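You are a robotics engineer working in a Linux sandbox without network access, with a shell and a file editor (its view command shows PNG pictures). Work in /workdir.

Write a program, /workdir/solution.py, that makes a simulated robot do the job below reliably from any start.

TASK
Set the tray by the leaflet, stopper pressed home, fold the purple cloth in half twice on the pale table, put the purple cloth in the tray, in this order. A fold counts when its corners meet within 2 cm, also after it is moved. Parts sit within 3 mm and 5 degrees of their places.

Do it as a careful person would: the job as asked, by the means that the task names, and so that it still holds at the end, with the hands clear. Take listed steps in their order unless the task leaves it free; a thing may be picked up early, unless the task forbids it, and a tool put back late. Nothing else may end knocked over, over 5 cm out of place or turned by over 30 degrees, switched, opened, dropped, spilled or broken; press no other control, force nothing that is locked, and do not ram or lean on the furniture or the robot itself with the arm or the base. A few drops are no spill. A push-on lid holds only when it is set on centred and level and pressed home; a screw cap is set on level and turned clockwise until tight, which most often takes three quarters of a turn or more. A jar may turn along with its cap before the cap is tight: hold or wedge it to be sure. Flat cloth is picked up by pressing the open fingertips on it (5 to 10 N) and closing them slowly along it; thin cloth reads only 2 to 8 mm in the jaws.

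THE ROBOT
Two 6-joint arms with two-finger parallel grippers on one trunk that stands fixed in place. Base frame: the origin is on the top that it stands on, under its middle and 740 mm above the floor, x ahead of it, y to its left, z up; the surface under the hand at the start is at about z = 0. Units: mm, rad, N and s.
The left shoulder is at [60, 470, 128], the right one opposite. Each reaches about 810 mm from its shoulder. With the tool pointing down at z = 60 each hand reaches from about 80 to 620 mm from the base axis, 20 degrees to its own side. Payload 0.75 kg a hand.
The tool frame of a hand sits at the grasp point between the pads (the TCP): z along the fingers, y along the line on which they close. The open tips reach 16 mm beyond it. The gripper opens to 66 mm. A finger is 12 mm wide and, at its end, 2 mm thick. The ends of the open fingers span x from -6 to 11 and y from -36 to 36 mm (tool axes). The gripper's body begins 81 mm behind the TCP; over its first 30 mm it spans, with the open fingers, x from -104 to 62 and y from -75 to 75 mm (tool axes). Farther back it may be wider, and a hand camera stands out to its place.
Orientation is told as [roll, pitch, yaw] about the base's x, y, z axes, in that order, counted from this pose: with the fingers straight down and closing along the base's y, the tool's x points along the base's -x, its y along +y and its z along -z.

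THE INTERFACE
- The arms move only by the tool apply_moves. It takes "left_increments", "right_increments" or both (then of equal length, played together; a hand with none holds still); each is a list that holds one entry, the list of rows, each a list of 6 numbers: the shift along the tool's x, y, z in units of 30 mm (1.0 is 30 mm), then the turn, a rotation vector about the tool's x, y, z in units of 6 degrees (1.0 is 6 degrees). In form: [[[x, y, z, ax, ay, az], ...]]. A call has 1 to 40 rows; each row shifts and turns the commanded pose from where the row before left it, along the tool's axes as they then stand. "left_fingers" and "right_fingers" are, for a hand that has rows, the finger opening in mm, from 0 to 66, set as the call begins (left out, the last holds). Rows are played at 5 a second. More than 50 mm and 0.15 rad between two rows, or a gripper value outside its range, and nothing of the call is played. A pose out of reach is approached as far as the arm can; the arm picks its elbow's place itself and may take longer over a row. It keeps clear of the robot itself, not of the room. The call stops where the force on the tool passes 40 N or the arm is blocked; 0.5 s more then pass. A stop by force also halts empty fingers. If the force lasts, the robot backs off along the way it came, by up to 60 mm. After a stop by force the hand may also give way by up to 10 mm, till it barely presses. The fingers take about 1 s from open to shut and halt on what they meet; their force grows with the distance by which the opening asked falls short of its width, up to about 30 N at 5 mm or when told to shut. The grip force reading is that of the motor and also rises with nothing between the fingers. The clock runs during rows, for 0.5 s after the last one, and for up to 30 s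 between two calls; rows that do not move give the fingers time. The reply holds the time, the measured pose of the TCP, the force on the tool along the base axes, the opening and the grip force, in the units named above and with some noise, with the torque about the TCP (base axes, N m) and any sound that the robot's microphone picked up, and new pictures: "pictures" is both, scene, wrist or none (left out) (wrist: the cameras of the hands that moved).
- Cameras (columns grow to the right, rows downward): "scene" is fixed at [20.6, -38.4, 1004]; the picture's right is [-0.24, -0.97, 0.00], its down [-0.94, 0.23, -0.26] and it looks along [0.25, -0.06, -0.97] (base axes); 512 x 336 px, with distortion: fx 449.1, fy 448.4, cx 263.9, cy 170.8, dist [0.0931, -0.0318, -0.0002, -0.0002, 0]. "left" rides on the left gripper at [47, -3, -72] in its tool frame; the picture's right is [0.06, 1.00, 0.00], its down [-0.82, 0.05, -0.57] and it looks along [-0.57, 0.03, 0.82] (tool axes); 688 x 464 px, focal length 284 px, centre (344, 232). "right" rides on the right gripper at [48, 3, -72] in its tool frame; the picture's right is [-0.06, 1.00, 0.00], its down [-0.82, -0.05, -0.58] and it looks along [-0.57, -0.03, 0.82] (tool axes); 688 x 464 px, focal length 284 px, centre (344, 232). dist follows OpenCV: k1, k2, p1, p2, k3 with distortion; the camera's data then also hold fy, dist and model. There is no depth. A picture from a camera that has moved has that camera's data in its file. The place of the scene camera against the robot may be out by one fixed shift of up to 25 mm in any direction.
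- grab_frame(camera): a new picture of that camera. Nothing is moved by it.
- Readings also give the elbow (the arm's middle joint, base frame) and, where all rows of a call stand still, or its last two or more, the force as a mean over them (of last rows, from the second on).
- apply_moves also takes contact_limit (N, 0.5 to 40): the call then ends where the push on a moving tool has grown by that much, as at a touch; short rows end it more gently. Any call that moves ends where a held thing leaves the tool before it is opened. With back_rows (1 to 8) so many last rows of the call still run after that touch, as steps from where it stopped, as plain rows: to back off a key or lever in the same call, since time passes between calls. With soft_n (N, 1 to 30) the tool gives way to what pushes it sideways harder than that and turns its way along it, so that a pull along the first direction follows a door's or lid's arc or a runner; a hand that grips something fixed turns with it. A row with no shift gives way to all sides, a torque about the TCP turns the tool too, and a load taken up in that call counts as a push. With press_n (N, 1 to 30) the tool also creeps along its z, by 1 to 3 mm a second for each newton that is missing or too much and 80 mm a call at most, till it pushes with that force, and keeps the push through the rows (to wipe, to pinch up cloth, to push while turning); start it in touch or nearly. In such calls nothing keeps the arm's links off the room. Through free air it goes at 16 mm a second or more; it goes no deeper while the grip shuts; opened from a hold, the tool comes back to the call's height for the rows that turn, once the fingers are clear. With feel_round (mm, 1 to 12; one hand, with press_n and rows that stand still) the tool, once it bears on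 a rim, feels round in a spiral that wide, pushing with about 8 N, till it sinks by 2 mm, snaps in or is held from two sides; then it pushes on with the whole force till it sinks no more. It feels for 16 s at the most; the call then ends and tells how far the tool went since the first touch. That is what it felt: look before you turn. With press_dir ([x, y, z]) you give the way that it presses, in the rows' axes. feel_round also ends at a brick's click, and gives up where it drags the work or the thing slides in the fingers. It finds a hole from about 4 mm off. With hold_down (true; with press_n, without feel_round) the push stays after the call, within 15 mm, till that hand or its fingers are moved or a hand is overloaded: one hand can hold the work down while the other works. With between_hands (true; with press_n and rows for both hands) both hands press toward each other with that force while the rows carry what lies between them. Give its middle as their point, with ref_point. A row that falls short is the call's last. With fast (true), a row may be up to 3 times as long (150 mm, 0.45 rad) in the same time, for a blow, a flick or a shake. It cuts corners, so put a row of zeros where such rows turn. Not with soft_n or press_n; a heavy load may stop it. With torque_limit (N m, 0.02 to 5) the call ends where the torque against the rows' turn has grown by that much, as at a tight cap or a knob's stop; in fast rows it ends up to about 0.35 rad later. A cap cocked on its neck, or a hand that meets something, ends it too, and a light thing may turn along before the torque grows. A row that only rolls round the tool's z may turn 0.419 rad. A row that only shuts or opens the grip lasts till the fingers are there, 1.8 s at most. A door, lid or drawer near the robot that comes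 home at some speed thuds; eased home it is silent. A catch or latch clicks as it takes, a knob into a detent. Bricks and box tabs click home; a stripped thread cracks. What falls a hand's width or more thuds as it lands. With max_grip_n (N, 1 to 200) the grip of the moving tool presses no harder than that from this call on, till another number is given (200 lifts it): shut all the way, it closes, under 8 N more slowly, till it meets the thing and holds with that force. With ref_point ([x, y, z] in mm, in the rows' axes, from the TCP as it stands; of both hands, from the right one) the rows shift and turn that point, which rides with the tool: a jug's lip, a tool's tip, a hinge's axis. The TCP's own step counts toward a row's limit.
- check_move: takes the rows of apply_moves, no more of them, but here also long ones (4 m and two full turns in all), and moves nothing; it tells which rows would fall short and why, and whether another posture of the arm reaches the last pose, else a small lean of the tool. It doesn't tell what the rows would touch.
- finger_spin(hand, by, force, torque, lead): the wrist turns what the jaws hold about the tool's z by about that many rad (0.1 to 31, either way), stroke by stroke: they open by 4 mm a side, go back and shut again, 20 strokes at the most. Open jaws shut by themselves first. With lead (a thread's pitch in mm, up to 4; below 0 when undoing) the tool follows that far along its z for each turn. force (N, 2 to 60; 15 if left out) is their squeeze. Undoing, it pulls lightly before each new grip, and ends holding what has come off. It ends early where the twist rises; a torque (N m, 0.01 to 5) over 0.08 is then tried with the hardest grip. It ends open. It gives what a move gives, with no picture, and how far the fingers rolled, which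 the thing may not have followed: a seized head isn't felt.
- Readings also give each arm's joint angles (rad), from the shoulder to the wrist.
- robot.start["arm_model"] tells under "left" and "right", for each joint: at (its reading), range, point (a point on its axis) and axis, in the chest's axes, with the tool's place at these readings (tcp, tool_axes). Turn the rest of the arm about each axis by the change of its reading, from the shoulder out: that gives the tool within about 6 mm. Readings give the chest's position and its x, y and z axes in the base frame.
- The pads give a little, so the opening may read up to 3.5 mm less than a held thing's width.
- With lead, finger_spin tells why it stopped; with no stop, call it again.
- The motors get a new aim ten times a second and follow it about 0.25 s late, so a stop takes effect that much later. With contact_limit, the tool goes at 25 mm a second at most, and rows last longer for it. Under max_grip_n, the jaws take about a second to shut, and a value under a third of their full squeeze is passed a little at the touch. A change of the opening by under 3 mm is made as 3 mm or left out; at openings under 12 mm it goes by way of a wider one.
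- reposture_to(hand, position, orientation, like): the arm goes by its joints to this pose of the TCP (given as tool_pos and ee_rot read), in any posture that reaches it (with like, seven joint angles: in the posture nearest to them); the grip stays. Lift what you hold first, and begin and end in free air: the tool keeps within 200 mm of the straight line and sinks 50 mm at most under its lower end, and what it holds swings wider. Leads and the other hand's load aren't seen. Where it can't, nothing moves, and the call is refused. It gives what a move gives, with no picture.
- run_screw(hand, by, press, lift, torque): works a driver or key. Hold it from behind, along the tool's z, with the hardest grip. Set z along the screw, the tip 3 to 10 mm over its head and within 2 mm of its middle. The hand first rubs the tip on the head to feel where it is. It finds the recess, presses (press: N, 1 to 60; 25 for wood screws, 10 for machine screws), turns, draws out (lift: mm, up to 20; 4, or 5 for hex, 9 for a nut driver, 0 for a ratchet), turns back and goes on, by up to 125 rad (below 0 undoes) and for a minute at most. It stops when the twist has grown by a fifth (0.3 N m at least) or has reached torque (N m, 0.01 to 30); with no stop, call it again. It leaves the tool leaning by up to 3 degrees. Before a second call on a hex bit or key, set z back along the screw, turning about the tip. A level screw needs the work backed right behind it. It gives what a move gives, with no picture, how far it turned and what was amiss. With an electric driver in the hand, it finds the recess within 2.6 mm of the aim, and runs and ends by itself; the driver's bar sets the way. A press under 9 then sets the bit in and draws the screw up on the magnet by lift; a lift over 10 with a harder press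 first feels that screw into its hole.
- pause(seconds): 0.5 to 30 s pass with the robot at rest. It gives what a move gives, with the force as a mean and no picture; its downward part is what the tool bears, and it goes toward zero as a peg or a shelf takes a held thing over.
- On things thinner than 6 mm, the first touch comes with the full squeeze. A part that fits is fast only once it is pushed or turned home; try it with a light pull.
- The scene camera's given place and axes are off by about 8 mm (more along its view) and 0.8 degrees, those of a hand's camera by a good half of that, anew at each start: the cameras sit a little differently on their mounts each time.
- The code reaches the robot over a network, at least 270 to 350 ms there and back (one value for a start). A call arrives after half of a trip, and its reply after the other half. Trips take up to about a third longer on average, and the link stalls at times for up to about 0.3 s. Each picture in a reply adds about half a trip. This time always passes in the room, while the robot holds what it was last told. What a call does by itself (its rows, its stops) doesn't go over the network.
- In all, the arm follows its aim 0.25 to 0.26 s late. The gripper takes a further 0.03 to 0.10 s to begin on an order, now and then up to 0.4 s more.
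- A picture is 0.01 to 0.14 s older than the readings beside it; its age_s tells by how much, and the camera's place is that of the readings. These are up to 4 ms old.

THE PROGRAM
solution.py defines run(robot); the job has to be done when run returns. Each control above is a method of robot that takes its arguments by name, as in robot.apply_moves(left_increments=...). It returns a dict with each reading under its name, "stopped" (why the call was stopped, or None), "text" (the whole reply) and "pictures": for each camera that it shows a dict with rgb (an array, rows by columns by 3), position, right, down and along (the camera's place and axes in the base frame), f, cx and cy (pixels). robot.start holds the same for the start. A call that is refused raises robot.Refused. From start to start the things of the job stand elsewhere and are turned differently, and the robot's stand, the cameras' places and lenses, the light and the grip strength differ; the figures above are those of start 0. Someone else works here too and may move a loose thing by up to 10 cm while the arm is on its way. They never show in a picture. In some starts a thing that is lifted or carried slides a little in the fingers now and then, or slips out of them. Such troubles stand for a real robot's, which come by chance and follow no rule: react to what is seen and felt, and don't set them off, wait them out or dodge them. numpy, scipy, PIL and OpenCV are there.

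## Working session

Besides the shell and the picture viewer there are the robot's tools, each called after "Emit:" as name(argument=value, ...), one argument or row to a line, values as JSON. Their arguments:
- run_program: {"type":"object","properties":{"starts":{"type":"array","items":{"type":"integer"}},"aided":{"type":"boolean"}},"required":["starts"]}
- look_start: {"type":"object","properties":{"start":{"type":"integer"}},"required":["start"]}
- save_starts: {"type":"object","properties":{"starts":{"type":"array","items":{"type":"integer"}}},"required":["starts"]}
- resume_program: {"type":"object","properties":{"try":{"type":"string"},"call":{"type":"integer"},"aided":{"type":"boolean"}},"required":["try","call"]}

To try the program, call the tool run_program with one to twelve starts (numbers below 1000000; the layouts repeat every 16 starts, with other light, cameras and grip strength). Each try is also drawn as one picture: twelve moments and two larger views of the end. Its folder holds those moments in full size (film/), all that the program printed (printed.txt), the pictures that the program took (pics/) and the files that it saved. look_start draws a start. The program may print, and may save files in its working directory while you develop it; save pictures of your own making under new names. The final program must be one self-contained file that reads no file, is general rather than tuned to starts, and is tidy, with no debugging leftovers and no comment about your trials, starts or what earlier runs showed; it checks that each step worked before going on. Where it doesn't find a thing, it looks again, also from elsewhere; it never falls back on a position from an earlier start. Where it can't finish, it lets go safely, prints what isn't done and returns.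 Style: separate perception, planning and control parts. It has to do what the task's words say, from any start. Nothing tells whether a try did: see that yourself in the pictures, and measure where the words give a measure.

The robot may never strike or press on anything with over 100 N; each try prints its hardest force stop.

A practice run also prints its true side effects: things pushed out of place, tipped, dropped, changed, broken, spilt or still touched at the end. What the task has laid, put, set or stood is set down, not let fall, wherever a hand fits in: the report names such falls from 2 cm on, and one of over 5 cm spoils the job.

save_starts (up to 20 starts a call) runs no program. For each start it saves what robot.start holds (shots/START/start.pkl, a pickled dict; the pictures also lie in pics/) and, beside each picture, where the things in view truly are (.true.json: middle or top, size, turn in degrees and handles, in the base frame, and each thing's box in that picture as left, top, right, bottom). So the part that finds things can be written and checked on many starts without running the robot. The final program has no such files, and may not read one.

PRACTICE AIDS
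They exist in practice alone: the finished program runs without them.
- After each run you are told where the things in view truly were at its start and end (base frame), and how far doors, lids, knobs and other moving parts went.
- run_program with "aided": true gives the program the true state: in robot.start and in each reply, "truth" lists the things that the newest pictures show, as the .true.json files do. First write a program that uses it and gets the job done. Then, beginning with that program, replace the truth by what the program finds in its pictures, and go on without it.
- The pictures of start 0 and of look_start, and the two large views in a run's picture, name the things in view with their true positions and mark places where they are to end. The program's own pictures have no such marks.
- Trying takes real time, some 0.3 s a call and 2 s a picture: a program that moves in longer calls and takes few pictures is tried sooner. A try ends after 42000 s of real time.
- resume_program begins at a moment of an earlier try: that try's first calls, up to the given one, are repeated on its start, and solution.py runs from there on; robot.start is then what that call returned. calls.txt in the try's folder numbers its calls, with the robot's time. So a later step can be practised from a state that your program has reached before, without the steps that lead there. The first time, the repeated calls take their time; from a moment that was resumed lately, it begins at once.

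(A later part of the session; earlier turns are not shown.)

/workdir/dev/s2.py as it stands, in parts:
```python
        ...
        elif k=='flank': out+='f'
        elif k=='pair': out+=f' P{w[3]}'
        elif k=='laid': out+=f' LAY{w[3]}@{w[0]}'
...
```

Emit:
run_program(
  starts=[69,81,84,87,89,90,92,95],
  aided=true,
)

```text
start 69: the program ran to its end; ended at 2481 s after 490 calls; force stops 0; side effects: none; picture: runs/064_start69/film.png
truly, at the start (base frame, mm): compress tray middle [355.0, -409.0, 11.0], turned -110.0 degrees; teal flask middle [234.0, 309.0, 18.0], turned -9.0 degrees; dipping bowl middle [447.0, -65.0, 21.0], turned -150.0 degrees; cork stopper middle [306.0, 185.0, 21.0], turned -99.0 degrees; purple cloth middle [298.0, -55.0, 18.0], its own corners [[336.0, -20.0, 2.0], [343.0, -150.0, 1.0], [275.0, 8.0, 34.0], [270.0, 65.0, 4.0]], 24% lying open; pale table top [335.0, -110.0, 0.0], turned -90.0 degrees; tray top [370.0, -367.0, 8.0], turned -110.0 degrees; small board middle [296.0, 187.0, 10.0], turned -99.0 degrees; leaflet middle [620.0, -110.0, 133.0], turned -90.0 degrees; yellow t-shirt middle [323.0, 395.0, 34.0], its own corners (two of the hem, then the upper outer ends) [[263.0, 393.0, 2.0], [320.0, 398.0, 1.0], [357.0, 302.0, 1.0], [280.0, 466.0, 1.0]], the middle of its top edge [407.0, 381.0, 2.0], 19% lying open
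truly, at the end (base frame, mm): compress tray middle [355.0, -409.0, 11.0], turned -110.0 degrees; teal flask middle [370.0, -523.0, 44.0], turned 41.0 degrees; dipping bowl middle [447.0, -65.0, 21.0], turned -150.0 degrees; cork stopper middle [131.0, -40.0, 11.0], turned -129.0 degrees; purple cloth middle [298.0, -55.0, 18.0], its own corners [[336.0, -20.0, 2.0], [343.0, -150.0, 1.0], [275.0, 8.0, 34.0], [270.0, 65.0, 4.0]], 24% lying open; pale table top [335.0, -110.0, 0.0], turned -90.0 degrees; tray top [371.0, -367.0, 8.0], turned -110.0 degrees; yellow t-shirt middle [323.0, 395.0, 34.0], its own corners (two of the hem, then the upper outer ends) [[263.0, 393.0, 2.0], [320.0, 398.0, 1.0], [357.0, 302.0, 1.0], [280.0, 466.0, 1.0]], the middle of its top edge [407.0, 381.0, 2.0], 19% lying open; small board middle [296.0, 187.0, 10.0], turned -99.0 degrees
Not done: setting the tray and folding the cloth and putting it in the tray (the stopper is not in its place).

start 81: the program ran to its end; ended at 2013 s after 715 calls; force stops 0; side effects: none; picture: runs/064_start81/film.png
truly, at the start (base frame, mm): compress tray middle [357.0, -372.0, 11.0], turned -82.0 degrees; teal flask middle [449.0, 25.0, 36.0], turned 4.0 degrees; dipping bowl middle [330.0, 74.0, 21.0], turned -16.0 degrees; cork stopper middle [321.0, 239.0, 21.0], turned -88.0 degrees; purple cloth middle [376.0, -6.0, 21.0], its own corners [[395.0, 30.0, 1.0], [414.0, -93.0, 1.0], [374.0, 37.0, 5.0], [337.0, 88.0, 49.0]], 23% lying open; pale table top [335.0, -60.0, 0.0], turned -90.0 degrees; tray top [351.0, -327.0, 8.0], turned -82.0 degrees; small board middle [311.0, 238.0, 10.0], turned -88.0 degrees; leaflet middle [615.0, -41.0, 133.0], turned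 -91.0 degrees; yellow t-shirt middle [323.0, 445.0, 35.0], its own corners (two of the hem, then the upper outer ends) [[262.0, 443.0, 2.0], [320.0, 448.0, 1.0], [357.0, 352.0, 1.0], [280.0, 516.0, 1.0]], the middle of its top edge [407.0, 431.0, 2.0], 19% lying open
truly, at the end (base frame, mm): compress tray middle [359.0, -371.0, 11.0], turned -82.0 degrees; teal flask middle [426.0, -465.0, 44.0], turned -67.0 degrees; dipping bowl middle [329.0, -479.0, 29.0], turned -75.0 degrees; cork stopper middle [426.0, -465.0, 81.0], turned 166.0 degrees; purple cloth middle [326.0, -1.0, 4.0], its own corners [[409.0, 134.0, 2.0], [214.0, 147.0, 12.0], [183.0, -137.0, 1.0], [379.0, -146.0, 3.0]], 78% lying open; pale table top [335.0, -60.0, 0.0], turned -90.0 degrees; tray top [353.0, -327.0, 8.0], turned -82.0 degrees; yellow t-shirt middle [323.0, 445.0, 35.0], its own corners (two of the hem, then the upper outer ends) [[262.0, 443.0, 2.0], [320.0, 448.0, 1.0], [357.0, 352.0, 1.0], [280.0, 516.0, 1.0]], the middle of its top edge [407.0, 431.0, 2.0], 19% lying open; small board middle [310.0, 239.0, 10.0], turned -88.0 degrees
Not done: folding the cloth and putting it in the tray (the cloth is not folded twice and in the tray).

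start 84: the program ran to its end; ended at 1990 s after 661 calls; force stops 0; side effects: none; picture: runs/064_start84/film.png
truly, at the start (base frame, mm): compress tray middle [292.0, -400.0, 11.0], turned -82.0 degrees; teal flask middle [297.0, 60.0, 36.0], turned -55.0 degrees; dipping bowl middle [127.0, 196.0, 26.0], turned 51.0 degrees; cork stopper middle [263.0, 190.0, 21.0], turned -94.0 degrees; purple cloth middle [261.0, -40.0, 18.0], its own corners [[288.0, 1.0, 1.0], [295.0, -132.0, 1.0], [258.0, 7.0, 9.0], [216.0, 64.0, 1.0]], 24% lying open; pale table top [285.0, -110.0, 0.0], turned -90.0 degrees; tray top [285.0, -355.0, 8.0], turned -82.0 degrees; small board middle [253.0, 191.0, 10.0], turned -94.0 degrees; leaflet middle [573.0, -126.0, 133.0], turned -93.0 degrees; yellow t-shirt middle [274.0, 395.0, 35.0], its own corners (two of the hem, then the upper outer ends) [[213.0, 393.0, 2.0], [270.0, 398.0, 1.0], [307.0, 302.0, 1.0], [230.0, 466.0, 1.0]], the middle of its top edge [357.0, 381.0, 2.0], 19% lying open
truly, at the end (base frame, mm): compress tray middle [292.0, -400.0, 11.0], turned -82.0 degrees; teal flask middle [358.0, -493.0, 44.0], turned -144.0 degrees; dipping bowl middle [261.0, -507.0, 29.0], turned -172.0 degrees; cork stopper middle [358.0, -493.0, 81.0], turned -154.0 degrees; purple cloth middle [186.0, -66.0, 7.0], its own corners [[283.0, -42.0, 2.0], [126.0, 117.0, 9.0], [330.0, -51.0, 5.0], [186.0, -226.0, 1.0]], 48% lying open; pale table top [285.0, -110.0, 0.0], turned -90.0 degrees; tray top [285.0, -355.0, 8.0], turned -82.0 degrees; yellow t-shirt middle [274.0, 395.0, 35.0], its own corners (two of the hem, then the upper outer ends) [[213.0, 393.0, 2.0], [270.0, 398.0, 1.0], [307.0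, 302.0, 1.0], [230.0, 466.0, 1.0]], the middle of its top edge [357.0, 381.0, 2.0], 19% lying open; small board middle [253.0, 191.0, 10.0], turned -94.0 degrees; leaflet middle [573.0, -126.0, 133.0], turned -93.0 degrees
Not done: folding the cloth and putting it in the tray (the cloth is not folded twice and in the tray).

start 87: the program ran to its end; ended at 2211 s after 859 calls; force stops 0; side effects: none; picture: runs/064_start87/film.png
truly, at the start (base frame, mm): compress tray middle [285.0, -337.0, 11.0], turned -76.0 degrees; teal flask middle [334.0, 143.0, 36.0], turned 156.0 degrees; dipping bowl middle [170.0, 300.0, 29.0], turned 126.0 degrees; cork stopper middle [282.0, 287.0, 21.0], turned -84.0 degrees; purple cloth middle [329.0, 91.0, 20.0], its own corners [[357.0, 130.0, 1.0], [363.0, 2.0, 1.0], [303.0, 122.0, 20.0], [353.0, 172.0, 35.0]], 28% lying open; pale table top [285.0, -10.0, 0.0], turned -90.0 degrees; tray top [274.0, -294.0, 8.0], turned -76.0 degrees; small board middle [272.0, 286.0, 10.0], turned -84.0 degrees; leaflet middle [574.0, -13.0, 133.0], turned -91.0 degrees; yellow t-shirt middle [274.0, 495.0, 35.0], its own corners (two of the hem, then the upper outer ends) [[213.0, 493.0, 2.0], [270.0, 498.0, 1.0], [307.0, 402.0, 1.0], [230.0, 566.0, 1.0]], the middle of its top edge [357.0, 481.0, 2.0], 19% lying open
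truly, at the end (base frame, mm): compress tray middle [283.0, -353.0, 11.0], turned -75.0 degrees; teal flask middle [360.0, -437.0, 44.0], turned 66.0 degrees; dipping bowl middle [267.0, -463.0, 29.0], turned 39.0 degrees; cork stopper middle [360.0, -437.0, 81.0], turned 174.0 degrees; purple cloth middle [321.0, 15.0, 2.0], its own corners [[398.0, 155.0, 17.0], [196.0, 155.0, 16.0], [182.0, -128.0, 1.0], [389.0, -111.0, 15.0]], 84% lying open; pale table top [285.0, -10.0, 0.0], turned -90.0 degrees; tray top [271.0, -309.0, 8.0], turned -75.0 degrees; yellow t-shirt middle [274.0, 495.0, 35.0], its own corners (two of the hem, then the upper outer ends) [[213.0, 493.0, 2.0], [270.0, 498.0, 1.0], [307.0, 402.0, 1.0], [230.0, 566.0, 1.0]], the middle of its top edge [357.0, 481.0, 2.0], 19% lying open; small board middle [272.0, 286.0, 10.0], turned -84.0 degrees
Not done: folding the cloth and putting it in the tray (the cloth is not folded twice and in the tray).

start 89: the program ran to its end; ended at 330 s after 114 calls; force stops 0; side effects: none; picture: runs/064_start89/film.png
truly, at the start (base frame, mm): compress tray middle [312.0, -330.0, 11.0], turned -82.0 degrees; teal flask middle [440.0, 89.0, 36.0], turned -48.0 degrees; dipping bowl middle [367.0, 196.0, 21.0], turned 93.0 degrees; cork stopper middle [360.0, 309.0, 21.0], turned -90.0 degrees; purple cloth middle [333.0, 76.0, 19.0], its own corners [[352.0, 116.0, 1.0], [363.0, -17.0, 1.0], [349.0, 108.0, 25.0], [283.0, 172.0, 2.0]], 22% lying open; pale table top [335.0, -10.0, 0.0], turned -90.0 degrees; tray top [306.0, -286.0, 8.0], turned -82.0 degrees; small board middle [350.0, 309.0, 10.0], turned -90.0 degrees; leaflet middle [617.0, -13.0, 133.0], turned -93.0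 degrees; yellow t-shirt middle [323.0, 495.0, 35.0], its own corners (two of the hem, then the upper outer ends) [[262.0, 493.0, 2.0], [320.0, 498.0, 1.0], [357.0, 402.0, 1.0], [280.0, 566.0, 1.0]], the middle of its top edge [407.0, 481.0, 2.0], 19% lying open
truly, at the end (base frame, mm): compress tray middle [315.0, -329.0, 11.0], turned -81.0 degrees; teal flask middle [362.0, -448.0, 36.0], turned 147.0 degrees; dipping bowl middle [367.0, 196.0, 21.0], turned 93.0 degrees; cork stopper middle [360.0, 309.0, 21.0], turned -90.0 degrees; purple cloth middle [333.0, 76.0, 19.0], its own corners [[352.0, 116.0, 1.0], [363.0, -17.0, 1.0], [349.0, 108.0, 25.0], [283.0, 172.0, 2.0]], 22% lying open; tray top [309.0, -284.0, 8.0], turned -81.0 degrees; yellow t-shirt middle [323.0, 495.0, 35.0], its own corners (two of the hem, then the upper outer ends) [[262.0, 493.0, 2.0], [320.0, 498.0, 1.0], [357.0, 402.0, 1.0], [280.0, 566.0, 1.0]], the middle of its top edge [407.0, 481.0, 2.0], 19% lying open; small board middle [350.0, 309.0, 10.0], turned -90.0 degrees
Not done: setting the tray and folding the cloth and putting it in the tray (a move was cut short: stopped in row 3 (right hand): the arm was blocked; the commanded pose is now the measured one).
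The hands could not be parked (a move was cut short: stopped in row 3 (right hand): the arm was blocked (forearm on something outside); the commanded pose is now the measured one).

start 90: the program ran to its end; ended at 2022 s after 737 calls; force stops 0; side effects: none; picture: runs/064_start90/film.png
truly, at the start (base frame, mm): compress tray middle [357.0, -366.0, 11.0], turned -71.0 degrees; teal flask middle [387.0, 315.0, 44.0], turned -94.0 degrees; dipping bowl middle [319.0, 86.0, 21.0], turned -27.0 degrees; cork stopper middle [326.0, 250.0, 21.0], turned -77.0 degrees; purple cloth middle [381.0, -8.0, 21.0], its own corners [[395.0, 35.0, 3.0], [408.0, -82.0, 1.0], [328.0, 23.0, 43.0], [338.0, 103.0, 44.0]], 21% lying open; pale table top [335.0, -60.0, 0.0], turned -90.0 degrees; tray top [343.0, -324.0, 8.0], turned -71.0 degrees; small board middle [317.0, 248.0, 10.0], turned -77.0 degrees; leaflet middle [625.0, -62.0, 133.0], turned -92.0 degrees; yellow t-shirt middle [323.0, 445.0, 35.0], its own corners (two of the hem, then the upper outer ends) [[262.0, 443.0, 2.0], [320.0, 448.0, 1.0], [357.0, 352.0, 1.0], [280.0, 516.0, 1.0]], the middle of its top edge [407.0, 431.0, 2.0], 19% lying open
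truly, at the end (base frame, mm): compress tray middle [358.0, -367.0, 11.0], turned -71.0 degrees; teal flask middle [440.0, -446.0, 44.0], turned 132.0 degrees; dipping bowl middle [348.0, -478.0, 29.0], turned -113.0 degrees; cork stopper middle [440.0, -446.0, 81.0], turned 168.0 degrees; purple cloth middle [324.0, -11.0, 4.0], its own corners [[189.0, 129.0, 15.0], [381.0, 130.0, 6.0], [380.0, -154.0, 11.0], [207.0, -155.0, 10.0]], 79% lying open; pale table top [335.0, -60.0, 0.0], turned -90.0 degrees; tray top [344.0, -324.0, 8.0], turned -71.0 degrees; yellow t-shirt middle [323.0, 445.0, 35.0], its own corners (two of the hem, then the upper outer ends) [[262.0, 443.0, 2.0], [320.0, 448.0, 1.0], [357.0, 352.0, 1.0], [280.0, 516.0, 1.0]], the middle of its top edge [407.0, 431.0, 2.0], 19% lying open; small board middle [316.0, 248.0, 10.0], turned -77.0 degrees
Not done: folding the cloth and putting it in the tray (the cloth is not folded twice and in the tray).

start 92: the program ran to its end; ended at 2040 s after 757 calls; force stops 0; side effects: none; picture: runs/064_start92/film.png
truly, at the start (base frame, mm): compress tray middle [351.0, -408.0, 11.0], turned -72.0 degrees; teal flask middle [387.0, 21.0, 36.0], turned 102.0 degrees; dipping bowl middle [246.0, 214.0, 29.0], turned 7.0 degrees; cork stopper middle [317.0, 187.0, 21.0], turned -79.0 degrees; purple cloth middle [371.0, -74.0, 19.0], its own corners [[392.0, -30.0, 1.0], [415.0, -149.0, 1.0], [367.0, -34.0, 39.0], [349.0, 47.0, 1.0]], 24% lying open; pale table top [335.0, -110.0, 0.0], turned -90.0 degrees; tray top [337.0, -365.0, 8.0], turned -72.0 degrees; small board middle [307.0, 185.0, 10.0], turned -79.0 degrees; leaflet middle [624.0, -122.0, 133.0], turned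 -88.0 degrees; yellow t-shirt middle [324.0, 395.0, 35.0], its own corners (two of the hem, then the upper outer ends) [[263.0, 393.0, 2.0], [320.0, 398.0, 1.0], [357.0, 302.0, 1.0], [280.0, 466.0, 1.0]], the middle of its top edge [407.0, 381.0, 2.0], 19% lying open
truly, at the end (base frame, mm): compress tray middle [351.0, -408.0, 11.0], turned -72.0 degrees; teal flask middle [432.0, -488.0, 44.0], turned 42.0 degrees; dipping bowl middle [340.0, -518.0, 29.0], turned -112.0 degrees; cork stopper middle [432.0, -488.0, 81.0], turned 171.0 degrees; purple cloth middle [260.0, -54.0, 5.0], its own corners [[172.0, -4.0, 9.0], [199.0, 14.0, 17.0], [216.0, 19.0, 10.0], [203.0, 14.0, 5.0]], 28% lying open; pale table top [335.0, -110.0, 0.0], turned -90.0 degrees; tray top [337.0, -365.0, 8.0], turned -72.0 degrees; yellow t-shirt middle [324.0, 395.0, 35.0], its own corners (two of the hem, then the upper outer ends) [[263.0, 393.0, 2.0], [320.0, 398.0, 1.0], [357.0, 302.0, 1.0], [280.0, 466.0, 1.0]], the middle of its top edge [407.0, 381.0, 2.0], 19% lying open; small board middle [299.0, 215.0, 10.0], turned -81.0 degrees; leaflet middle [624.0, -122.0, 133.0], turned -88.0 degrees
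Not done: folding the cloth and putting it in the tray (the cloth is not folded twice and in the tray).

start 95: the program ran to its end; ended at 2230 s after 838 calls; force stops 0; side effects: none; picture: runs/064_start95/film.png
truly, at the start (base frame, mm): compress tray middle [309.0, -362.0, 11.0], turned -79.0 degrees; teal flask middle [472.0, -31.0, 17.0], turned 67.0 degrees; dipping bowl middle [206.0, 246.0, 29.0], turned -36.0 degrees; cork stopper middle [314.0, 233.0, 21.0], turned -93.0 degrees; purple cloth middle [367.0, 41.0, 19.0], its own corners [[376.0, 73.0, 1.0], [347.0, -47.0, 13.0], [302.0, -66.0, 1.0], [290.0, 110.0, 1.0]], 31% lying open; pale table top [335.0, -60.0, 0.0], turned -90.0 degrees; tray top [301.0, -318.0, 8.0], turned -79.0 degrees; small board middle [304.0, 233.0, 10.0], turned -93.0 degrees; leaflet middle [634.0, -87.0, 133.0], turned -90.0 degrees; yellow t-shirt middle [324.0, 445.0, 35.0], its own corners (two of the hem, then the upper outer ends) [[263.0, 443.0, 2.0], [320.0, 448.0, 1.0], [357.0, 352.0, 1.0], [280.0, 516.0, 1.0]], the middle of its top edge [407.0, 431.0, 2.0], 19% lying open
truly, at the end (base frame, mm): compress tray middle [310.0, -362.0, 11.0], turned -79.0 degrees; teal flask middle [380.0, -452.0, 44.0], turned 95.0 degrees; dipping bowl middle [284.0, -471.0, 29.0], turned -142.0 degrees; cork stopper middle [380.0, -452.0, 81.0], turned -179.0 degrees; purple cloth middle [378.0, 112.0, 6.0], its own corners [[221.0, 224.0, 18.0], [395.0, 238.0, 19.0], [477.0, -9.0, 7.0], [314.0, -13.0, 11.0]], 77% lying open; pale table top [335.0, -60.0, 0.0], turned -90.0 degrees; tray top [301.0, -318.0, 8.0], turned -79.0 degrees; yellow t-shirt middle [324.0, 445.0, 35.0], its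 own corners (two of the hem, then the upper outer ends) [[263.0, 443.0, 2.0], [320.0, 448.0, 1.0], [357.0, 352.0, 1.0], [280.0, 516.0, 1.0]], the middle of its top edge [407.0, 431.0, 2.0], 19% lying open; small board middle [304.0, 234.0, 10.0], turned -93.0 degrees
Not done: folding the cloth and putting it in the tray (the cloth is not folded twice and in the tray).
```

```bash
cd /workdir; sed -i "s/elif k=='pair': out+=f' P{w\[3\]}'/elif k=='pair': out+=f' P{w[3]}{w[4]}'/" dev/s2.py; python3 dev/s2.py 064 | cut -c1-900
```

```text
== 064_start69 [stop stopped in row 16 (left h] !a move was cut short: stopped in row 16 (left ha! !the stopper cannot be taken! !the stopper cannot be taken! !the stopper cannot be taken! !the stopper cannot be taken! !the stopper cannot be taken! !the stopper cannot be taken! !the stopper cannot be taken! !the stopper cannot be taken! !the stopper cannot be taken! !the stopper cannot be taken! !the stopper cannot be taken! !the stopper cannot be taken! !the stopper cannot be taken! !the stopper cannot be taken! !the stopper cannot be taken! !the stopper cannot be taken! !the stopper cannot be taken! !the stopper cannot be taken! !the stopper cannot be taken! !the stopper cannot be taken! !the stopper cannot be taken! !the stopper cannot be taken! !the stopper cannot be taken! !the stopper cannot be taken!
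== 064_start81 tray 155 t=384
 165 t=420  R2:285 R2:289 L0:334 P261mhh= LAY0@220 O(250x288 6,2) LAY0@239 O(248x291 10,-0) stroke O(247x292 8,-0) LAY1@272 S1@278(ex 8,-4 sup 0.845 c5 s3.9 T6/11/300) LAY2@301 S2@306(ex 18,2 sup 0.731 c26 s10.1 T6/15/49)
 306 t=839  R3:368 P262shh= LAY0@340 O(245x292 6,-1) LAY0@359 O(247x290 10,1) stroke O(247x290 8,2) LAY1@393 S1@399(ex 6,-1 sup 0.932 c4 s3.1 T2/4/296) LAY2@421 S2@426(ex 13,2 sup 0.77 c18 s8.6 T4/9/35)
 426 t=1180  L3:215 L3:239 R0:211 R0:222 L3:312 P200mthx L0:382 P177mht L1:351 P280shh= LAY0@563 O(192x286 14,1)
 569 t=1635  L0:350 P258shh= LAY0@606 O(238x287 7,14) stroke O(238x287 8,14) LAY0@639 O(238x288 17,-1) stroke O(239x286 18,1) LAY0@672 O(231x288 2,4) LAY0@691 O(238x286 14,2) stroke O(239x286 14,3)
== 064_start84 tray 127 t=300
 137 t=335  L3:302 R0:255 R0:267 L2:290 P146stt !the left hand cannot pinch at [ 302. -130.]!
 212 t=577  L2:298 R0:317 P259sth= LAY0@259 O(221x272 48,-1)
 265 t=748  L2:339 P235sht L3:326 P229mth= !the left hand cannot pinch at [340. -70.]!
 336 t=977  R1:283 R1:287 [stop stopped in row 4 (left ha] [stop stopped in row 5 (left ha] L3:327 P220mht L2:322 P177mtt L3:314 P218mht L0:342 P241mtt L3:271 P229mhhx L0:286 P233mthx L3:317 P211mhh= L2:327 P244mthx L1:336 P249mht !no two corners of the cloth can be found!
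== 064_start87 tray 213 t=479
 223 t=514  R1:227 R1:245 L0:328 P187sthx L3:313 P296shh= LAY0@315 O(240x278 0,10) stroke O(242x282 -0,12) LAY0@349 O(247x289 1,11) stroke O(247x289 1,14) LAY0@383 O(235x292 2,3) LAY0@403 O(249x293 -1,21) stroke O(249x293 1,23)
 424 t=1054  L1:327 P259shh= !the cloth has slipped out of the fingers!
 511 t=1264  R3:276 L0:348 P215stt L3:323 !the right hand cannot pinch at [348. 78.]!
 590 t=1502  L3:278 L3:282 R1:320 P254mhh= LAY0@655 O(242x290 4,21) stroke O(242x288 5,21) LAY0@688 O(235x293 9,1) LAY0@708 O(234x290 4,24) stroke O(234x290 4,20)
 727 t=1872  L1:317 P268mhh= LAY0@767 O(240x284 12,7) stroke O(240x284 10,7) LAY0@802 O(243x289 3,16) stroke O(244x289 3,16) LAY0@838 O(246x292 12,3) stroke O(246x292 12,3)
== 064_start89 [stop stopped in row 22 (right ] !a move was cut short: stopped in row 22 (right h! [stop stopped in row 22 (right ] !a move was cut short: stopped in row 22 (right h! [stop stopped in row 3 (right h] [stop stopped in row 3 (right h]
== 064_start90 tray 220 t=516
 230 t=552  [stop stopped in row 4 (right h] R2:235 R2:247 L1:366 P234shh= LAY0@292 O(234x286 1,6) LAY0@311 O(234x290 0,12) stroke O(234x290 0,10) LAY0@344 O(235x293 1,1) LAY1@362 S1@368(ex 6,-5 sup 0.849 c5 s3.3 T1/6/299) LAY2@390 S2@395(ex 6,0 sup 0.931 c8 s2.7 T6/11/15) scoop2.1 S2@423(ex 4,6 sup 0.937 c4 s3.1 T4/11/14) !DONE TRUE pairs 4 11 max 14!
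 433 t=1135  R0:269 R0:269 L2:297 P251mhh= LAY0@489 O(261x290 3,-1) LAY0@507 O(237x292 4,14) stroke O(237x290 3,12) LAY1@539 S1@545(ex 6,-6 sup 0.706 c7 s4.9 T4/12/297) LAY2@569 S2@574(ex 6,2 sup 0.893 c8 s3.0 T8/12/19) scoop2.1 S2@602(ex 2,6 sup 0.873 c4 s4.0 T7/9/18) !the cloth does not lie well in the tray!
 612 t=1654  R3:283 R3:291 L0:293 P280shh= LAY0@666 O(252x290 8,13) stroke O(251x288 8,11) LAY0@697 O(232x290 4,1) LAY0@716 O(239x289 6,16) stroke O(239x289 5,15)
== 064_start92 tray 159 t=342
 169 t=377  L3:308 P256shh= LAY0@203 O(234x290 3,1) LAY0@223 O(236x292 2,6) LAY1@244 S1@250(ex 7,-4 sup 0.879 c6 s3.5 T8/9/299) LAY2@274 S2@279(ex 6,0 sup 0.944 c7 s2.4 T7/9/13) scoop2.9 S2@305(ex 1,6 sup 0.967 c2 s2.5 T6/8/13) !DONE TRUE pairs 6 8 max 13!
 315 t=793  R3:387 P256mhh= LAY0@353 O(251x284 2,19) stroke O(251x284 2,7) LAY0@386 O(235x291 0,6) LAY1@405 S1@411(ex 4,-6 sup 0.793 c10 s8.1 T9/17/297)
 411 t=1076  R0:275 R0:275 L2:237 R0:267 R0:278 P207sthx R2:243 R2:300 P177mtt R3:295 P284mhh= LAY0@545 O(248x278 15,7) stroke O(254x277 1,12) LAY0@591 O(234x288 17,3) stroke O(234x288 15,3) LAY0@622 O(229x290 2,14) stroke O(230x290 2,10) LAY0@654 O(228x292 11,6) stroke O(228x290 8,5) LAY0@689 O(231x288 4,12) stroke O(232x288 4,9) LAY1@722 S1@728(ex 8,-4 sup 0.886 c12 s3.6 T9/12/292) LAY2@750 S2@755(ex 16,-2 sup 0.699 c19 s9.5 T13/15/50)
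== 064_start95 tray 258 t=629
 268 t=664  L3:331 P273shh= LAY0@308 O(234x286 10,-1) stroke O(234x286 11,-0) LAY0@343 O(239x292 2,6) LAY1@362 S1@368(ex 6,-4 sup 0.86 c4 s3.3 T6/6/298) LAY2@394 S2@399(ex 6,4 sup 0.938 c8 s2.8 T5/9/19) scoop0 S2@426(ex 7,4 sup 0.953 c7 s2.5 T7/10/18) scoop0 S2@450(ex 6,4 sup 0.951 c6 s2.4 T7/10/19) scoop0 S2@472(ex 6,4 sup 0.946 c7 s2.8 T7/10/19)
 472 t=1184  R0:391 P219sht [stop stopped in row 4 (right h] R1:310 P297mhh= LAY0@549
 555 t=1414  L2:301 R0:293 P191sthx R3:231 R3:250 L1:275 P236mht L0:277 P238stt L1:336 P262mthx L2:276 P290mhhx L1:336 P223mth= LAY0@809 O(245x282 36,2) LAY0@830 O(240x310 21,30)
```

```bash
cd /workdir && cut -c1-260 runs/064_start89/log.txt; echo; head -32 runs/064_start69/log.txt | cut -c1-260
```

```text
9 t=28 cal True Leaflet(foot=np.float64(518.0), slant=np.float64(0.060000000000000275)) 284 [0.8 2.5]
9 t=28 found flask [434 85 32] tilt 0 sup 0.67 | err [-5.6 -3.9 -4.0] 0
9 t=28 found stopper [356 305 18.6] tilt 5 sup 0.73 | err [-4.5 -3.7 -2.4] 0
9 t=28 found bowl [361 192 17.4] tilt 0 sup 0.70 | err [-5.7 -3.6 -3.6] 0
9 t=28 plan flask (right -1.47 36 False -2.36 [0.3 0.3 -0.9] [369 -426 44] 0)
14 t=65 seen right flask [433 86 36] tilt 0 sup 0.72 | err [-7.0 -3.2 0.0] 0 last 0.703
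21 t=77 take failed [0.1 2.6 22.4] 55.9
27 t=88 check flask [433 86 36] tilt 0 sup 0.74 | err [-6.9 -3.0 0.0] 0 [64 512 -8.0]
27 t=88 plan flask (right -1.47 36 False -2.36 [0.3 0.3 -0.9] [369 -426 44] 0)
30 t=95 seen right flask [433 86 36] tilt 0 sup 0.73 | err [-7.1 -3.2 0.0] 0 last 0.699
37 t=106 take failed [-2.0 -1.5 -6.3] 55.9
43 t=117 check flask [433 86 36] tilt 0 sup 0.71 | err [-7.0 -3.2 0.0] 0 [64 512 -8.0]
43 t=117 plan flask (right -1.47 36 False -2.36 [0.3 0.3 -0.9] [369 -426 44] 0)
46 t=124 seen right flask [433 86 36] tilt 0 sup 0.73 | err [-7.1 -3.0 0.0] 0 last 0.701
55 t=138 gripped [-0.6 -0.0 -3.0] 34.9 32.9
56 t=139 held [-0.6 -0.4 1.2] [0.9 0.0 0.4] 0.623
59 t=153 seat small ring [370 -426 11.5] tilt 0 sup 0.69 [0.5 0.4 -1.5]
60 t=155 held [1.7 0.2 0.7] [-2.5 0.0 -1.0] 0.695
61 t=156 held [0.1 0.0 0.1] [-0.2 -0.0 -0.1] 0.701
72 t=171 lowered [0.5 -1.0 2.3] [-7.9 -4.8 33] 34.7
73 t=171 pressedlook [1.2 0.2 -1.6] 0.654
79 t=182 check flask [373 -423 36] tilt 0 sup 0.38 | err [11.4 24.6 0.0] 97 [3.6 2.1 -6.5]
89 t=215 found flask [354 -448 34] tilt 83 sup 0.74 | err [-8.2 -0.5 -1.8] 97
89 t=215 found stopper [355 305 18.7] tilt 2 sup 0.72 | err [-4.8 -3.6 -2.3] 0
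89 t=215 found bowl [361 193 17.8] tilt 0 sup 0.73 | err [-5.8 -3.4 -3.2] 0
89 t=215 plan flask (right -3.56 21 False 0.865 [0.3 0.3 -0.9] [150 -40 36] 0)
93 t=243 seen right flask [354 -448 34] tilt 97 sup 0.75 | err [-8.2 -0.5 -1.9] 97 last 0.746
93 t=243 plan flask (right -3.89 36 False -2.18 [0.4 0.6 -0.7] [150 40 36] 0)
94 t=252   [stop] stopped in row 22 (right hand): the arm was blocked; the commanded pose is now the measured one ()
94 t=252 SETBACK a move was cut short: stopped in row 22 (right hand): the arm was blocked; the commanded pose is now the measured one
105 t=287 found flask [354 -449 35] tilt 82 sup 0.74 | err [-8.4 -0.6 -1.3] 97
105 t=287 found stopper [356 306 17.7] tilt 6 sup 0.70 | err [-4.1 -3.2 -3.3] 0
105 t=287 found bowl [361 193 17.2] tilt 0 sup 0.68 | err [-5.6 -3.4 -3.8] 0
105 t=287 plan flask (right -3.45 36 False 0.869 [0.5 0.6 -0.6] [150 -40 36] 0)
110 t=316 seen right flask [354 -449 35] tilt 97 sup 0.71 | err [-8.5 -0.6 -1.1] 97 last 0.698
110 t=316 plan flask (right -3.81 36 False -2.18 [0.4 0.6 -0.7] [150 40 36] 0)
111 t=326   [stop] stopped in row 22 (right hand): the arm was blocked (hand on something outside); the commanded pose is now the measured one ()
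111 t=326 SETBACK a move was cut short: stopped in row 22 (right hand): the arm was blocked (hand on something outside); the commanded pose is now the measured one
113 t=329   [stop] stopped in row 3 (right hand): the arm was blocked; the commanded pose is now the measured one ()
114 t=330   [stop] stopped in row 3 (right hand): the arm was blocked (forearm on something outside); the commanded pose is now the measured one ()
114 t=330 END (setting the tray folding the cloth and putting it in the tray) TRUE pairs 25 89 max 205 cloth (352 116 1) (363 -17 1) (349 108 25) (283 172 2) open 0.22 top 61

9 t=28 cal True Leaflet(foot=np.float64(524.0), slant=np.float64(0.010000000000000231)) 362 [0.8 2.6]
9 t=28 found flask [235 308 16.9] tilt 91 sup 0.76 | err [0.6 -0.8 -1.1] 90
9 t=28 found stopper [306 184 20.3] tilt 2 sup 0.72 | err [-0.4 -0.6 -0.7] 0
9 t=28 found bowl [446 -67 19.2] tilt 0 sup 0.67 | err [-1.0 -2.0 -1.8] 0
9 t=28 plan flask (left -1.82 36 False -1.74 [0.0 0.0 -1.0] [130 -100 17.7] 1.57)
13 t=74 seen left flask [235 308 17.9] tilt 91 sup 0.76 | err [0.5 -0.6 -0.1] 90 last 0.753
19 t=84 gripped [2.0 -0.7 0.3] 34.8 33.2
20 t=86 held [-0.3 0.5 4.3] [-0.2 -0.0 4.7] 0.748
21 t=91   [stop] stopped in row 16 (left hand): the held thing left the tool; the commanded pose is now the measured one ()
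21 t=91 SETBACK a move was cut short: stopped in row 16 (left hand): the held thing left the tool; the commanded pose is now the measured one
31 t=124 found flask [165 47 15.4] tilt 93 sup 0.73 | err [-1.2 -0.5 -1.6] 92
31 t=124 found stopper [306 184 20.9] tilt 1 sup 0.72 | err [-0.2 -0.7 -0.1] 0
31 t=124 found bowl [446 -67 19.5] tilt 0 sup 0.69 | err [-0.8 -2.0 -1.5] 0
31 t=124 plan flask (left -3.25 36 False -3.99 [0.5 -0.5 -0.7] [130 -40 36] 0)
35 t=152 seen left flask [165 48 18.2] tilt 94 sup 0.77 | err [-1.5 -0.4 1.2] 92 last 0.778
39 t=160 gripped [0.6 -1.2 0.8] 34.8 33.7
40 t=162 held [-4.0 -0.1 1.5] [1.3 -0.0 -1.6] 0.729
42 t=171 held [-0.1 0.4 -0.3] [-1.1 -0.0 1.2] 0.735
44 t=174 lowered [0.1 -1.2 0.5] [-0.9 2.0 5.8] 34.8
45 t=174 pressedlook [-0.1 -0.0 0.0] 0.72
51 t=186 check flask [130 -42 36] tilt 0 sup 0.79 | err [-1.2 0.6 0.1] 0 [-235 480 -7.9]
51 t=186 plan flask (right -0.205 36 False 1.31 [0.0 0.0 -1.0] [365 -523 44] 0)
54 t=203 seen right flask [131 -42 36] tilt 0 sup 0.76 | err [-0.2 0.5 0.0] 0 last 0.765
61 t=214 gripped [1.3 -0.6 -1.7] 34.6 33.5
62 t=216 held [-0.1 -0.5 1.5] [-0.2 -0.0 -0.0] 0.665
65 t=226 seat small ring [366 -523 13.0] tilt 0 sup 0.73 [0.9 -0.5 0.0]
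66 t=228 held [1.1 0.5 -1.8] [0.6 0.0 0.0] 0.65
69 t=233 lowered [0.8 -0.3 -0.1] [-2.5 2.3 15.9] 34.6
70 t=233 pressedlook [0.0 0.0 -0.1] 0.65
76 t=244 check flask [368 -523 43] tilt 0 sup 0.75 | err [-2.3 -0.1 -1.3] 0 [1.7 -0.0 -1.3]
76 t=244 plan stopper (left -0.469 25 False -0.785 [-0.0 -0.0 -1.0] [130 -40 11.0] 0)
80 t=255 seen left stopper [306 184 20.4] tilt 0 sup 0.71 | err [-0.3 -0.8 -0.6] 0 last 0.684
```

```bash
cd /workdir && cat src/70_tray_work.py
```

```text
# =============================================================================
# Control: setting the tray
# =============================================================================

SURE = 0.42         # support from which a fit is believed
LOOSE = 11.0        # a part that has slid this far in the fingers is set down and taken anew


class TrayWork:
    """Puts flask, stopper and bowl in their places, as the leaflet shows them."""

    def __init__(self, crew, views):
        self.crew, self.rig, self.arms, self.room = crew, crew.rig, crew.arms, crew.room
        self.placed = set()         # the parts that a close look has shown in their seats
        self.misses = []            # the places where a close look did not show the part
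        self.handled = {}           # where a hand has last had each part
        self.stopper_tight = False
        self.cloth_moves = 0
        self.note_parts(views)

    # ---- finding -------------------------------------------------------------

    def note_part(self, views, shape):
        """Records where the views show a part; if they do not show it, it is forgotten."""
        ghosts = [place for place in self.misses if self.missed(place) > 1]
        part = find_part(views, shape, self.room, ghosts, self.handled.get(shape))
        if SEATS[shape] in RINGS or SEATS[shape] in self.placed:
            at_home = refit_upright(nearest_views(views, self.home(shape).centre), self.home(shape), 6)
            if at_home.support > max(SURE, part.support - 0.12 if part else 0):
                part = at_home
        self.room.parts.pop(shape, None)
        if part and part.support > 0.2:
            self.room.parts[shape] = part
        say("found", show(part))  #D

    def note_parts(self, views):
        for shape in SEATS:
            if shape in self.placed:
                self.room.parts[shape] = self.home(shape)
            else:
                self.note_part(views, shape)

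    def look_again(self):
        """Surveys the table, and from more places if that does not show every part well."""
        for thorough in (False, True):
            self.note_parts(self.crew.survey(thorough))
            if all(shape in self.placed or shape in self.room.parts and self.room.parts[shape].support > 0.5
                   for shape in SEATS):
                return

    def missed(self, place):
        return sum(dist(place, miss) < 25 for miss in self.misses)

    def home(self, shape):
        seat = self.room.parts[SEATS[shape]]
        foot = seat.top - 10 * UP if shape is STOPPER else seat.foot
        return Part(shape, foot + shape.height / 2 * UP)

    def is_seated(self, part):
        """Whether a part is seen upright in its seat."""
        if part.support < SURE or SEATS[part.shape] not in self.room.parts:
            return False
        off = part.centre - self.home(part.shape).centre
        aside, above, tilt = (5.0, 9.0, 0.25) if part.shape is STOPPER else (8.0, 6.0, 0.08)
        return np.hypot(*off[:2]) < aside and off[2] < above and part.tilt < tilt

    def note_close(self, part):
        """Records a part as a close look shows it."""
        self.room.parts[part.shape] = part
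        self.placed.discard(part.shape)
        if self.is_seated(part):
            self.placed.add(part.shape)

    # ---- taking and putting --------------------------------------------------

    def holds(self, hand, grasp):
        return abs(self.arms[hand].opening + 1.5 - grasp.width) < 4.5

    def keep_holding(self, hand, grasp):
        if not self.holds(hand, grasp):
            raise Setback("a part has slipped out of the fingers")

    def take(self, hand, part, grasp):
        """Grips and lifts a part. Returns it in tool axes, or None after noting where it is now."""
        arm, shape = self.arms[hand], part.shape
        self.crew.park(OTHER[hand])
        views = self.crew.inspect(hand, grasp.pose, opening=FULL_OPEN)
        seen = refit(views, part)
        if seen.support < 0.62:
            other = fit_any_way(views, shape, part.centre[:2], self.room.level(part.centre[:2]))
            seen = other if other.support > seen.support + 0.04 else seen
        say("seen", hand, show(seen), "last", refit(views[-1:], seen, 2).support)  #D
        if min(seen.support, refit(views[-1:], seen, 2).support) < SURE:
            self.misses.append(part.centre)
            self.look_again()
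            return None
        self.note_close(seen)
        if angle_between(seen.axis, part.axis) > 0.2 or shape in self.placed:
            return None
        pose = holding_pose(part.moved(grasp.pose.inverse()), seen, grasp.pose.R)
        near = backed_off(pose, min(shape.height / 2 + 18, 45))
        self.rig.move({hand: near}, fingers={hand: grasp.opening}, rest=2)
        self.rig.settle({hand: near}, 1.0, 3)
        self.rig.move({hand: pose}, step=8, contact_limit=25)
        self.rig.settle({hand: pose}, 0.9, 2)
        if dist(arm.pose.p, pose.p) < 4:
            held = seen.moved(arm.pose.inverse())
            self.rig.fingers({hand: min(grasp.width + 4, grasp.opening)}, rows=1)
            self.rig.fingers({hand: 0})
            say("gripped", arm.pose.p - pose.p, arm.opening, arm.grip)  #D
            if self.holds(hand, grasp):
                self.rig.move({hand: arm.pose.shifted(25 * UP)}, step=10, pictures="wrist")
            if self.holds(hand, grasp):
                lifted = self.see_held(hand, Part(shape, held.centre * (1, 0, 1), unit(held.axis * (1, 0, 1))))
                if dist(lifted.centre, held.centre) < LOOSE:
                    return lifted
                self.crew.press_down(hand, holding_pose(lifted, seen, arm.pose.R), 1.8)
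        say("take failed", arm.pose.p - pose.p, arm.opening)  #D
        self.let_go(hand, grasp)
        self.check(hand, shape)
        return None

    def see_held(self, hand, held):
        """How a part sits in the fingers by now, from the picture of the last move."""
        seen = held_part(self.rig.picture(hand), held)
        keep(self.rig.picture(hand), "held"); say("held", seen.centre - held.centre, np.degrees(seen.axis - held.axis), seen.support)  #D
        return seen if seen.support > 0.3 else held

    def let_go(self, hand, grasp):
        arm = self.arms[hand]
        self.rig.fingers({hand: min(arm.opening + 8, grasp.opening)}, rows=2)
        self.rig.fingers({hand: grasp.opening}, rows=1)
        self.rig.move({hand: backed_off(arm.pose, 55)}, step=15)

    def lower(self, hand, held, grasp, target, exactly):
        """Sets a held part down from just above a target until it bears.

        Returns the part in tool axes and how far short of the target it has stopped.
        """
        arm = self.arms[hand]
        for _ in range(3):
            self.keep_holding(hand, grasp)
            self.rig.move({hand: holding_pose(held, target, arm.pose.R).shifted(15 * UP)},
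                          step=15, pictures="wrist")
            self.keep_holding(hand, grasp)
            before, held = held, self.see_held(hand, held)
            if dist(before.foot, held.foot) < 3:
                break
        pose = holding_pose(held, target, arm.pose.R)
        for height, tolerance in ((13, 0.6), (6, 1.5))[not exactly:]:
            self.rig.move({hand: pose.shifted(height * UP)}, step=4)
            self.rig.settle({hand: pose.shifted(height * UP)}, tolerance)
        height = self.crew.press_down(hand, pose, 1.8)
        say("lowered", arm.pose.p - pose.p, arm.force, arm.opening)  #D
        pressed = held_part(self.rig.look(hand), held)
        say("pressedlook", pressed.foot - held.foot, pressed.support)  #D
        if held.shape is not STOPPER and pressed.support > SURE and dist(pressed.foot, held.foot) > 6:
            return pressed, dist(pressed.moved(arm.pose).foot, target.foot)
        return held, height

    def put_home(self, hand, held, grasp):
        """Tries to set a held part into its seat. Returns the part in tool axes, and the outcome."""
        arm, shape, kind, first = self.arms[hand], held.shape, SEATS[held.shape], held
        for _ in range(3):
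            pose = placement(self.room, arm, held, self.home(shape), grasp.opening)[0]
            if pose is None or angle_between(pose.R[:, 2], -UP) > 0.7 or dist(held.centre, first.centre) > LOOSE:
                break
            seat = refit_upright(self.crew.inspect(hand, pose, held=held), self.room.parts[kind], 14)
            say("seat", show(seat), seat.centre - self.room.parts[kind].centre)  #D
            self.keep_holding(hand, grasp)
            if seat.support < 0.56:
                self.placed.discard(kind)
                break
            self.room.parts[kind] = seat
            try:
                held, height = self.lower(hand, held, grasp, self.home(shape), True)
            except Setback:
                self.keep_holding(hand, grasp)
                height = np.inf
            if height < (7 if shape is STOPPER else 4) or self.snapped():
                return held, True
            self.rig.move({hand: arm.pose.shifted(15 * UP)}, step=8)
        return held, False

    def put_down(self, hand, held, grasp, targets):
        """Sets a held part on the table at the first target that the arm can reach."""
        arm = self.arms[hand]
        for target in targets:
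            pose = placement(self.room, arm, held, target, grasp.opening)[0]
            if pose:
                self.crew.travel(hand, pose.shifted(25 * UP), held)
                return self.lower(hand, held, grasp, target, False)[0]
        raise Setback(f"there is no room to put the {held.shape.name} down")

    def check(self, hand, shape):
        """Looks at a part from where the hand has drawn back to, and from one side."""
        arm = self.arms[hand]
        self.rig.fingers({hand: FULL_OPEN}, rows=2, pictures="wrist")
        views = [self.rig.picture(hand)]
        keep(views[0], "check")  #D
        stands = [Pose(arm.pose.apply((-20, aside, -15)), arm.pose.R) for aside in (50, -50)]
        views += [self.crew.look(hand, stand) for stand in stands if arm.margin(stand) > 0.05][:2]
        seen = refit(views, self.room.parts[shape])
        say("check", show(seen), seen.centre - self.home(shape).centre)  #D
        self.note_close(seen)
        if seen.support < SURE:
            self.look_again()

    def snapped(self):
        """Whether the stopper has been heard to snap in since it was last taken."""
        self.stopper_tight |= any("snap" in sound for sound in self.rig.sounds)
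        return self.stopper_tight

    # ---- the steps -----------------------------------------------------------

    def move_part(self, part, move):
        hand, grasp, shape = move.hand, move.grasp, part.shape
        homeward = dist(move.target.centre, self.home(shape).centre) < 1
        held = self.take(hand, part, grasp)
        if not held:
            return
        if shape is STOPPER:
            self.rig.sounds, self.stopper_tight = [], False
        held, seated = self.put_home(hand, held, grasp) if homeward else (held, False)
        if not seated:
            spots = relay_spots(self.room, self.arms, shape)
            held = self.put_down(hand, held, grasp, [move.target] * (not homeward)
                                 + [Part.resting(shape, spot, 0) for spot in spots])
        self.room.parts[shape] = held.moved(self.arms[hand].pose)
        self.let_go(hand, grasp)
        if homeward and not seated:
            self.look_again()
        else:
            self.check(hand, shape)

    def press_stopper(self):
        """Presses the stopper with the shut finger tips, and feels whether it is home."""
        arm, top = self.arms["right"], self.room.parts[STOPPER].top
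        pose = tips_at(top, hand_axes(arm.bearing(top)))
        self.crew.travel("right", pose.shifted(25 * UP), opening=8)
        self.rig.settle({"right": pose.shifted(8 * UP)})
        self.crew.press_down("right", pose, 1.5)
        self.rig.press("right", 26)
        proud = arm.tips[2] - self.home(STOPPER).top[2]
        self.stopper_tight = self.snapped() or proud < 3.2
        say("pressed", arm.pose.p - pose.p, arm.force, proud, self.stopper_tight)  #D
        self.rig.move({"right": pose.shifted(55 * UP)}, step=10)
        self.check("right", STOPPER)

    def next_part(self):
        """The first part in the leaflet's order that is not yet in its place, or None."""
        return next((shape for shape in SEATS if shape not in self.placed
                     or shape is STOPPER and not self.snapped()), None)

    def under_cloth(self, part, move):
        """Whether the cloth hides a part, lies on it or is in the way of the fingers."""
        if not part:
            return True
        rim = part.centre[:2] + (part.shape.radius + 10) * along(np.linspace(0, 2 * np.pi, 16))
        around = np.mean(self.room.cloth.distance(at_level(rim, 3)) < 2)
        return around > 0.4 or around > 0 and (not move or move.grasp.in_cloth or move.merit < -2
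                                               or part.support < 0.55 or self.missed(part.centre))

    def advance(self, shape, move_cloth):
        """Does the next thing that a part needs."""
        if shape in self.placed:
            return self.press_stopper()
        part = self.room.parts.get(shape)
        move = part and plan_move(self.room, self.arms, part, self.home(shape))
        say("plan", shape.name, move and (move.hand, move.merit, move.grasp.width, move.grasp.in_cloth, move.grasp.pose.yaw, move.grasp.pose.R[:, 2], move.target.centre, move.target.tilt))  #D
        if self.under_cloth(part, move) and self.cloth_moves < 4:
            self.cloth_moves, self.misses = self.cloth_moves + 1, []
            move_cloth(part)
            self.look_again()
        elif move:
            try:
                self.move_part(part, move)
            finally:
                self.handled[shape] = self.arms[move.hand].tips[:2]
        else:
            self.misses += [part.centre] if part and part.support < 0.5 else []
            raise Setback(f"the {shape.name} cannot be " + ("taken" if part else "found"))

    def set_tray(self, move_cloth):
        """Works through the leaflet. `move_cloth` takes the cloth off a part."""
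        if any(shape not in self.room.parts or self.room.parts[shape].support < 0.3 for shape in SEATS):
            self.look_again()
        for _ in range(30):
            shape = self.next_part()
            if shape is None:
                return
            try:
                self.advance(shape, move_cloth)
            except Setback:
                say("SETBACK", sys.exc_info()[1])  #D
                self.crew.put_everything_down()
                self.look_again()
        raise Unfinished(f"the {shape.name} is not in its place")

    def confirm(self):
        """Whether a close look shows all three parts in their seats. Others are struck off."""
        middle = (self.room.parts[SMALL_RING].centre + self.room.parts[LARGE_RING].centre)[:2] / 2
        yaw, arm = self.room.tray.yaw, self.arms["right"]
        stands = [leaning(self.room, arm, at(middle - 75 * along(yaw + swerve), 150), hand_axes(yaw + swerve))
                  for swerve in (0.6, 0.0, -0.6)]
        views = [self.crew.look("right", stand, opening=FULL_OPEN) for stand in stands]
        for shape in SEATS:
            seen = refit_upright(views, self.home(shape), 8)
            say("confirm", show(seen), seen.centre - self.home(shape).centre)  #D
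            if seen.support < SURE:
                self.placed.discard(shape)
        return self.next_part() is None
```

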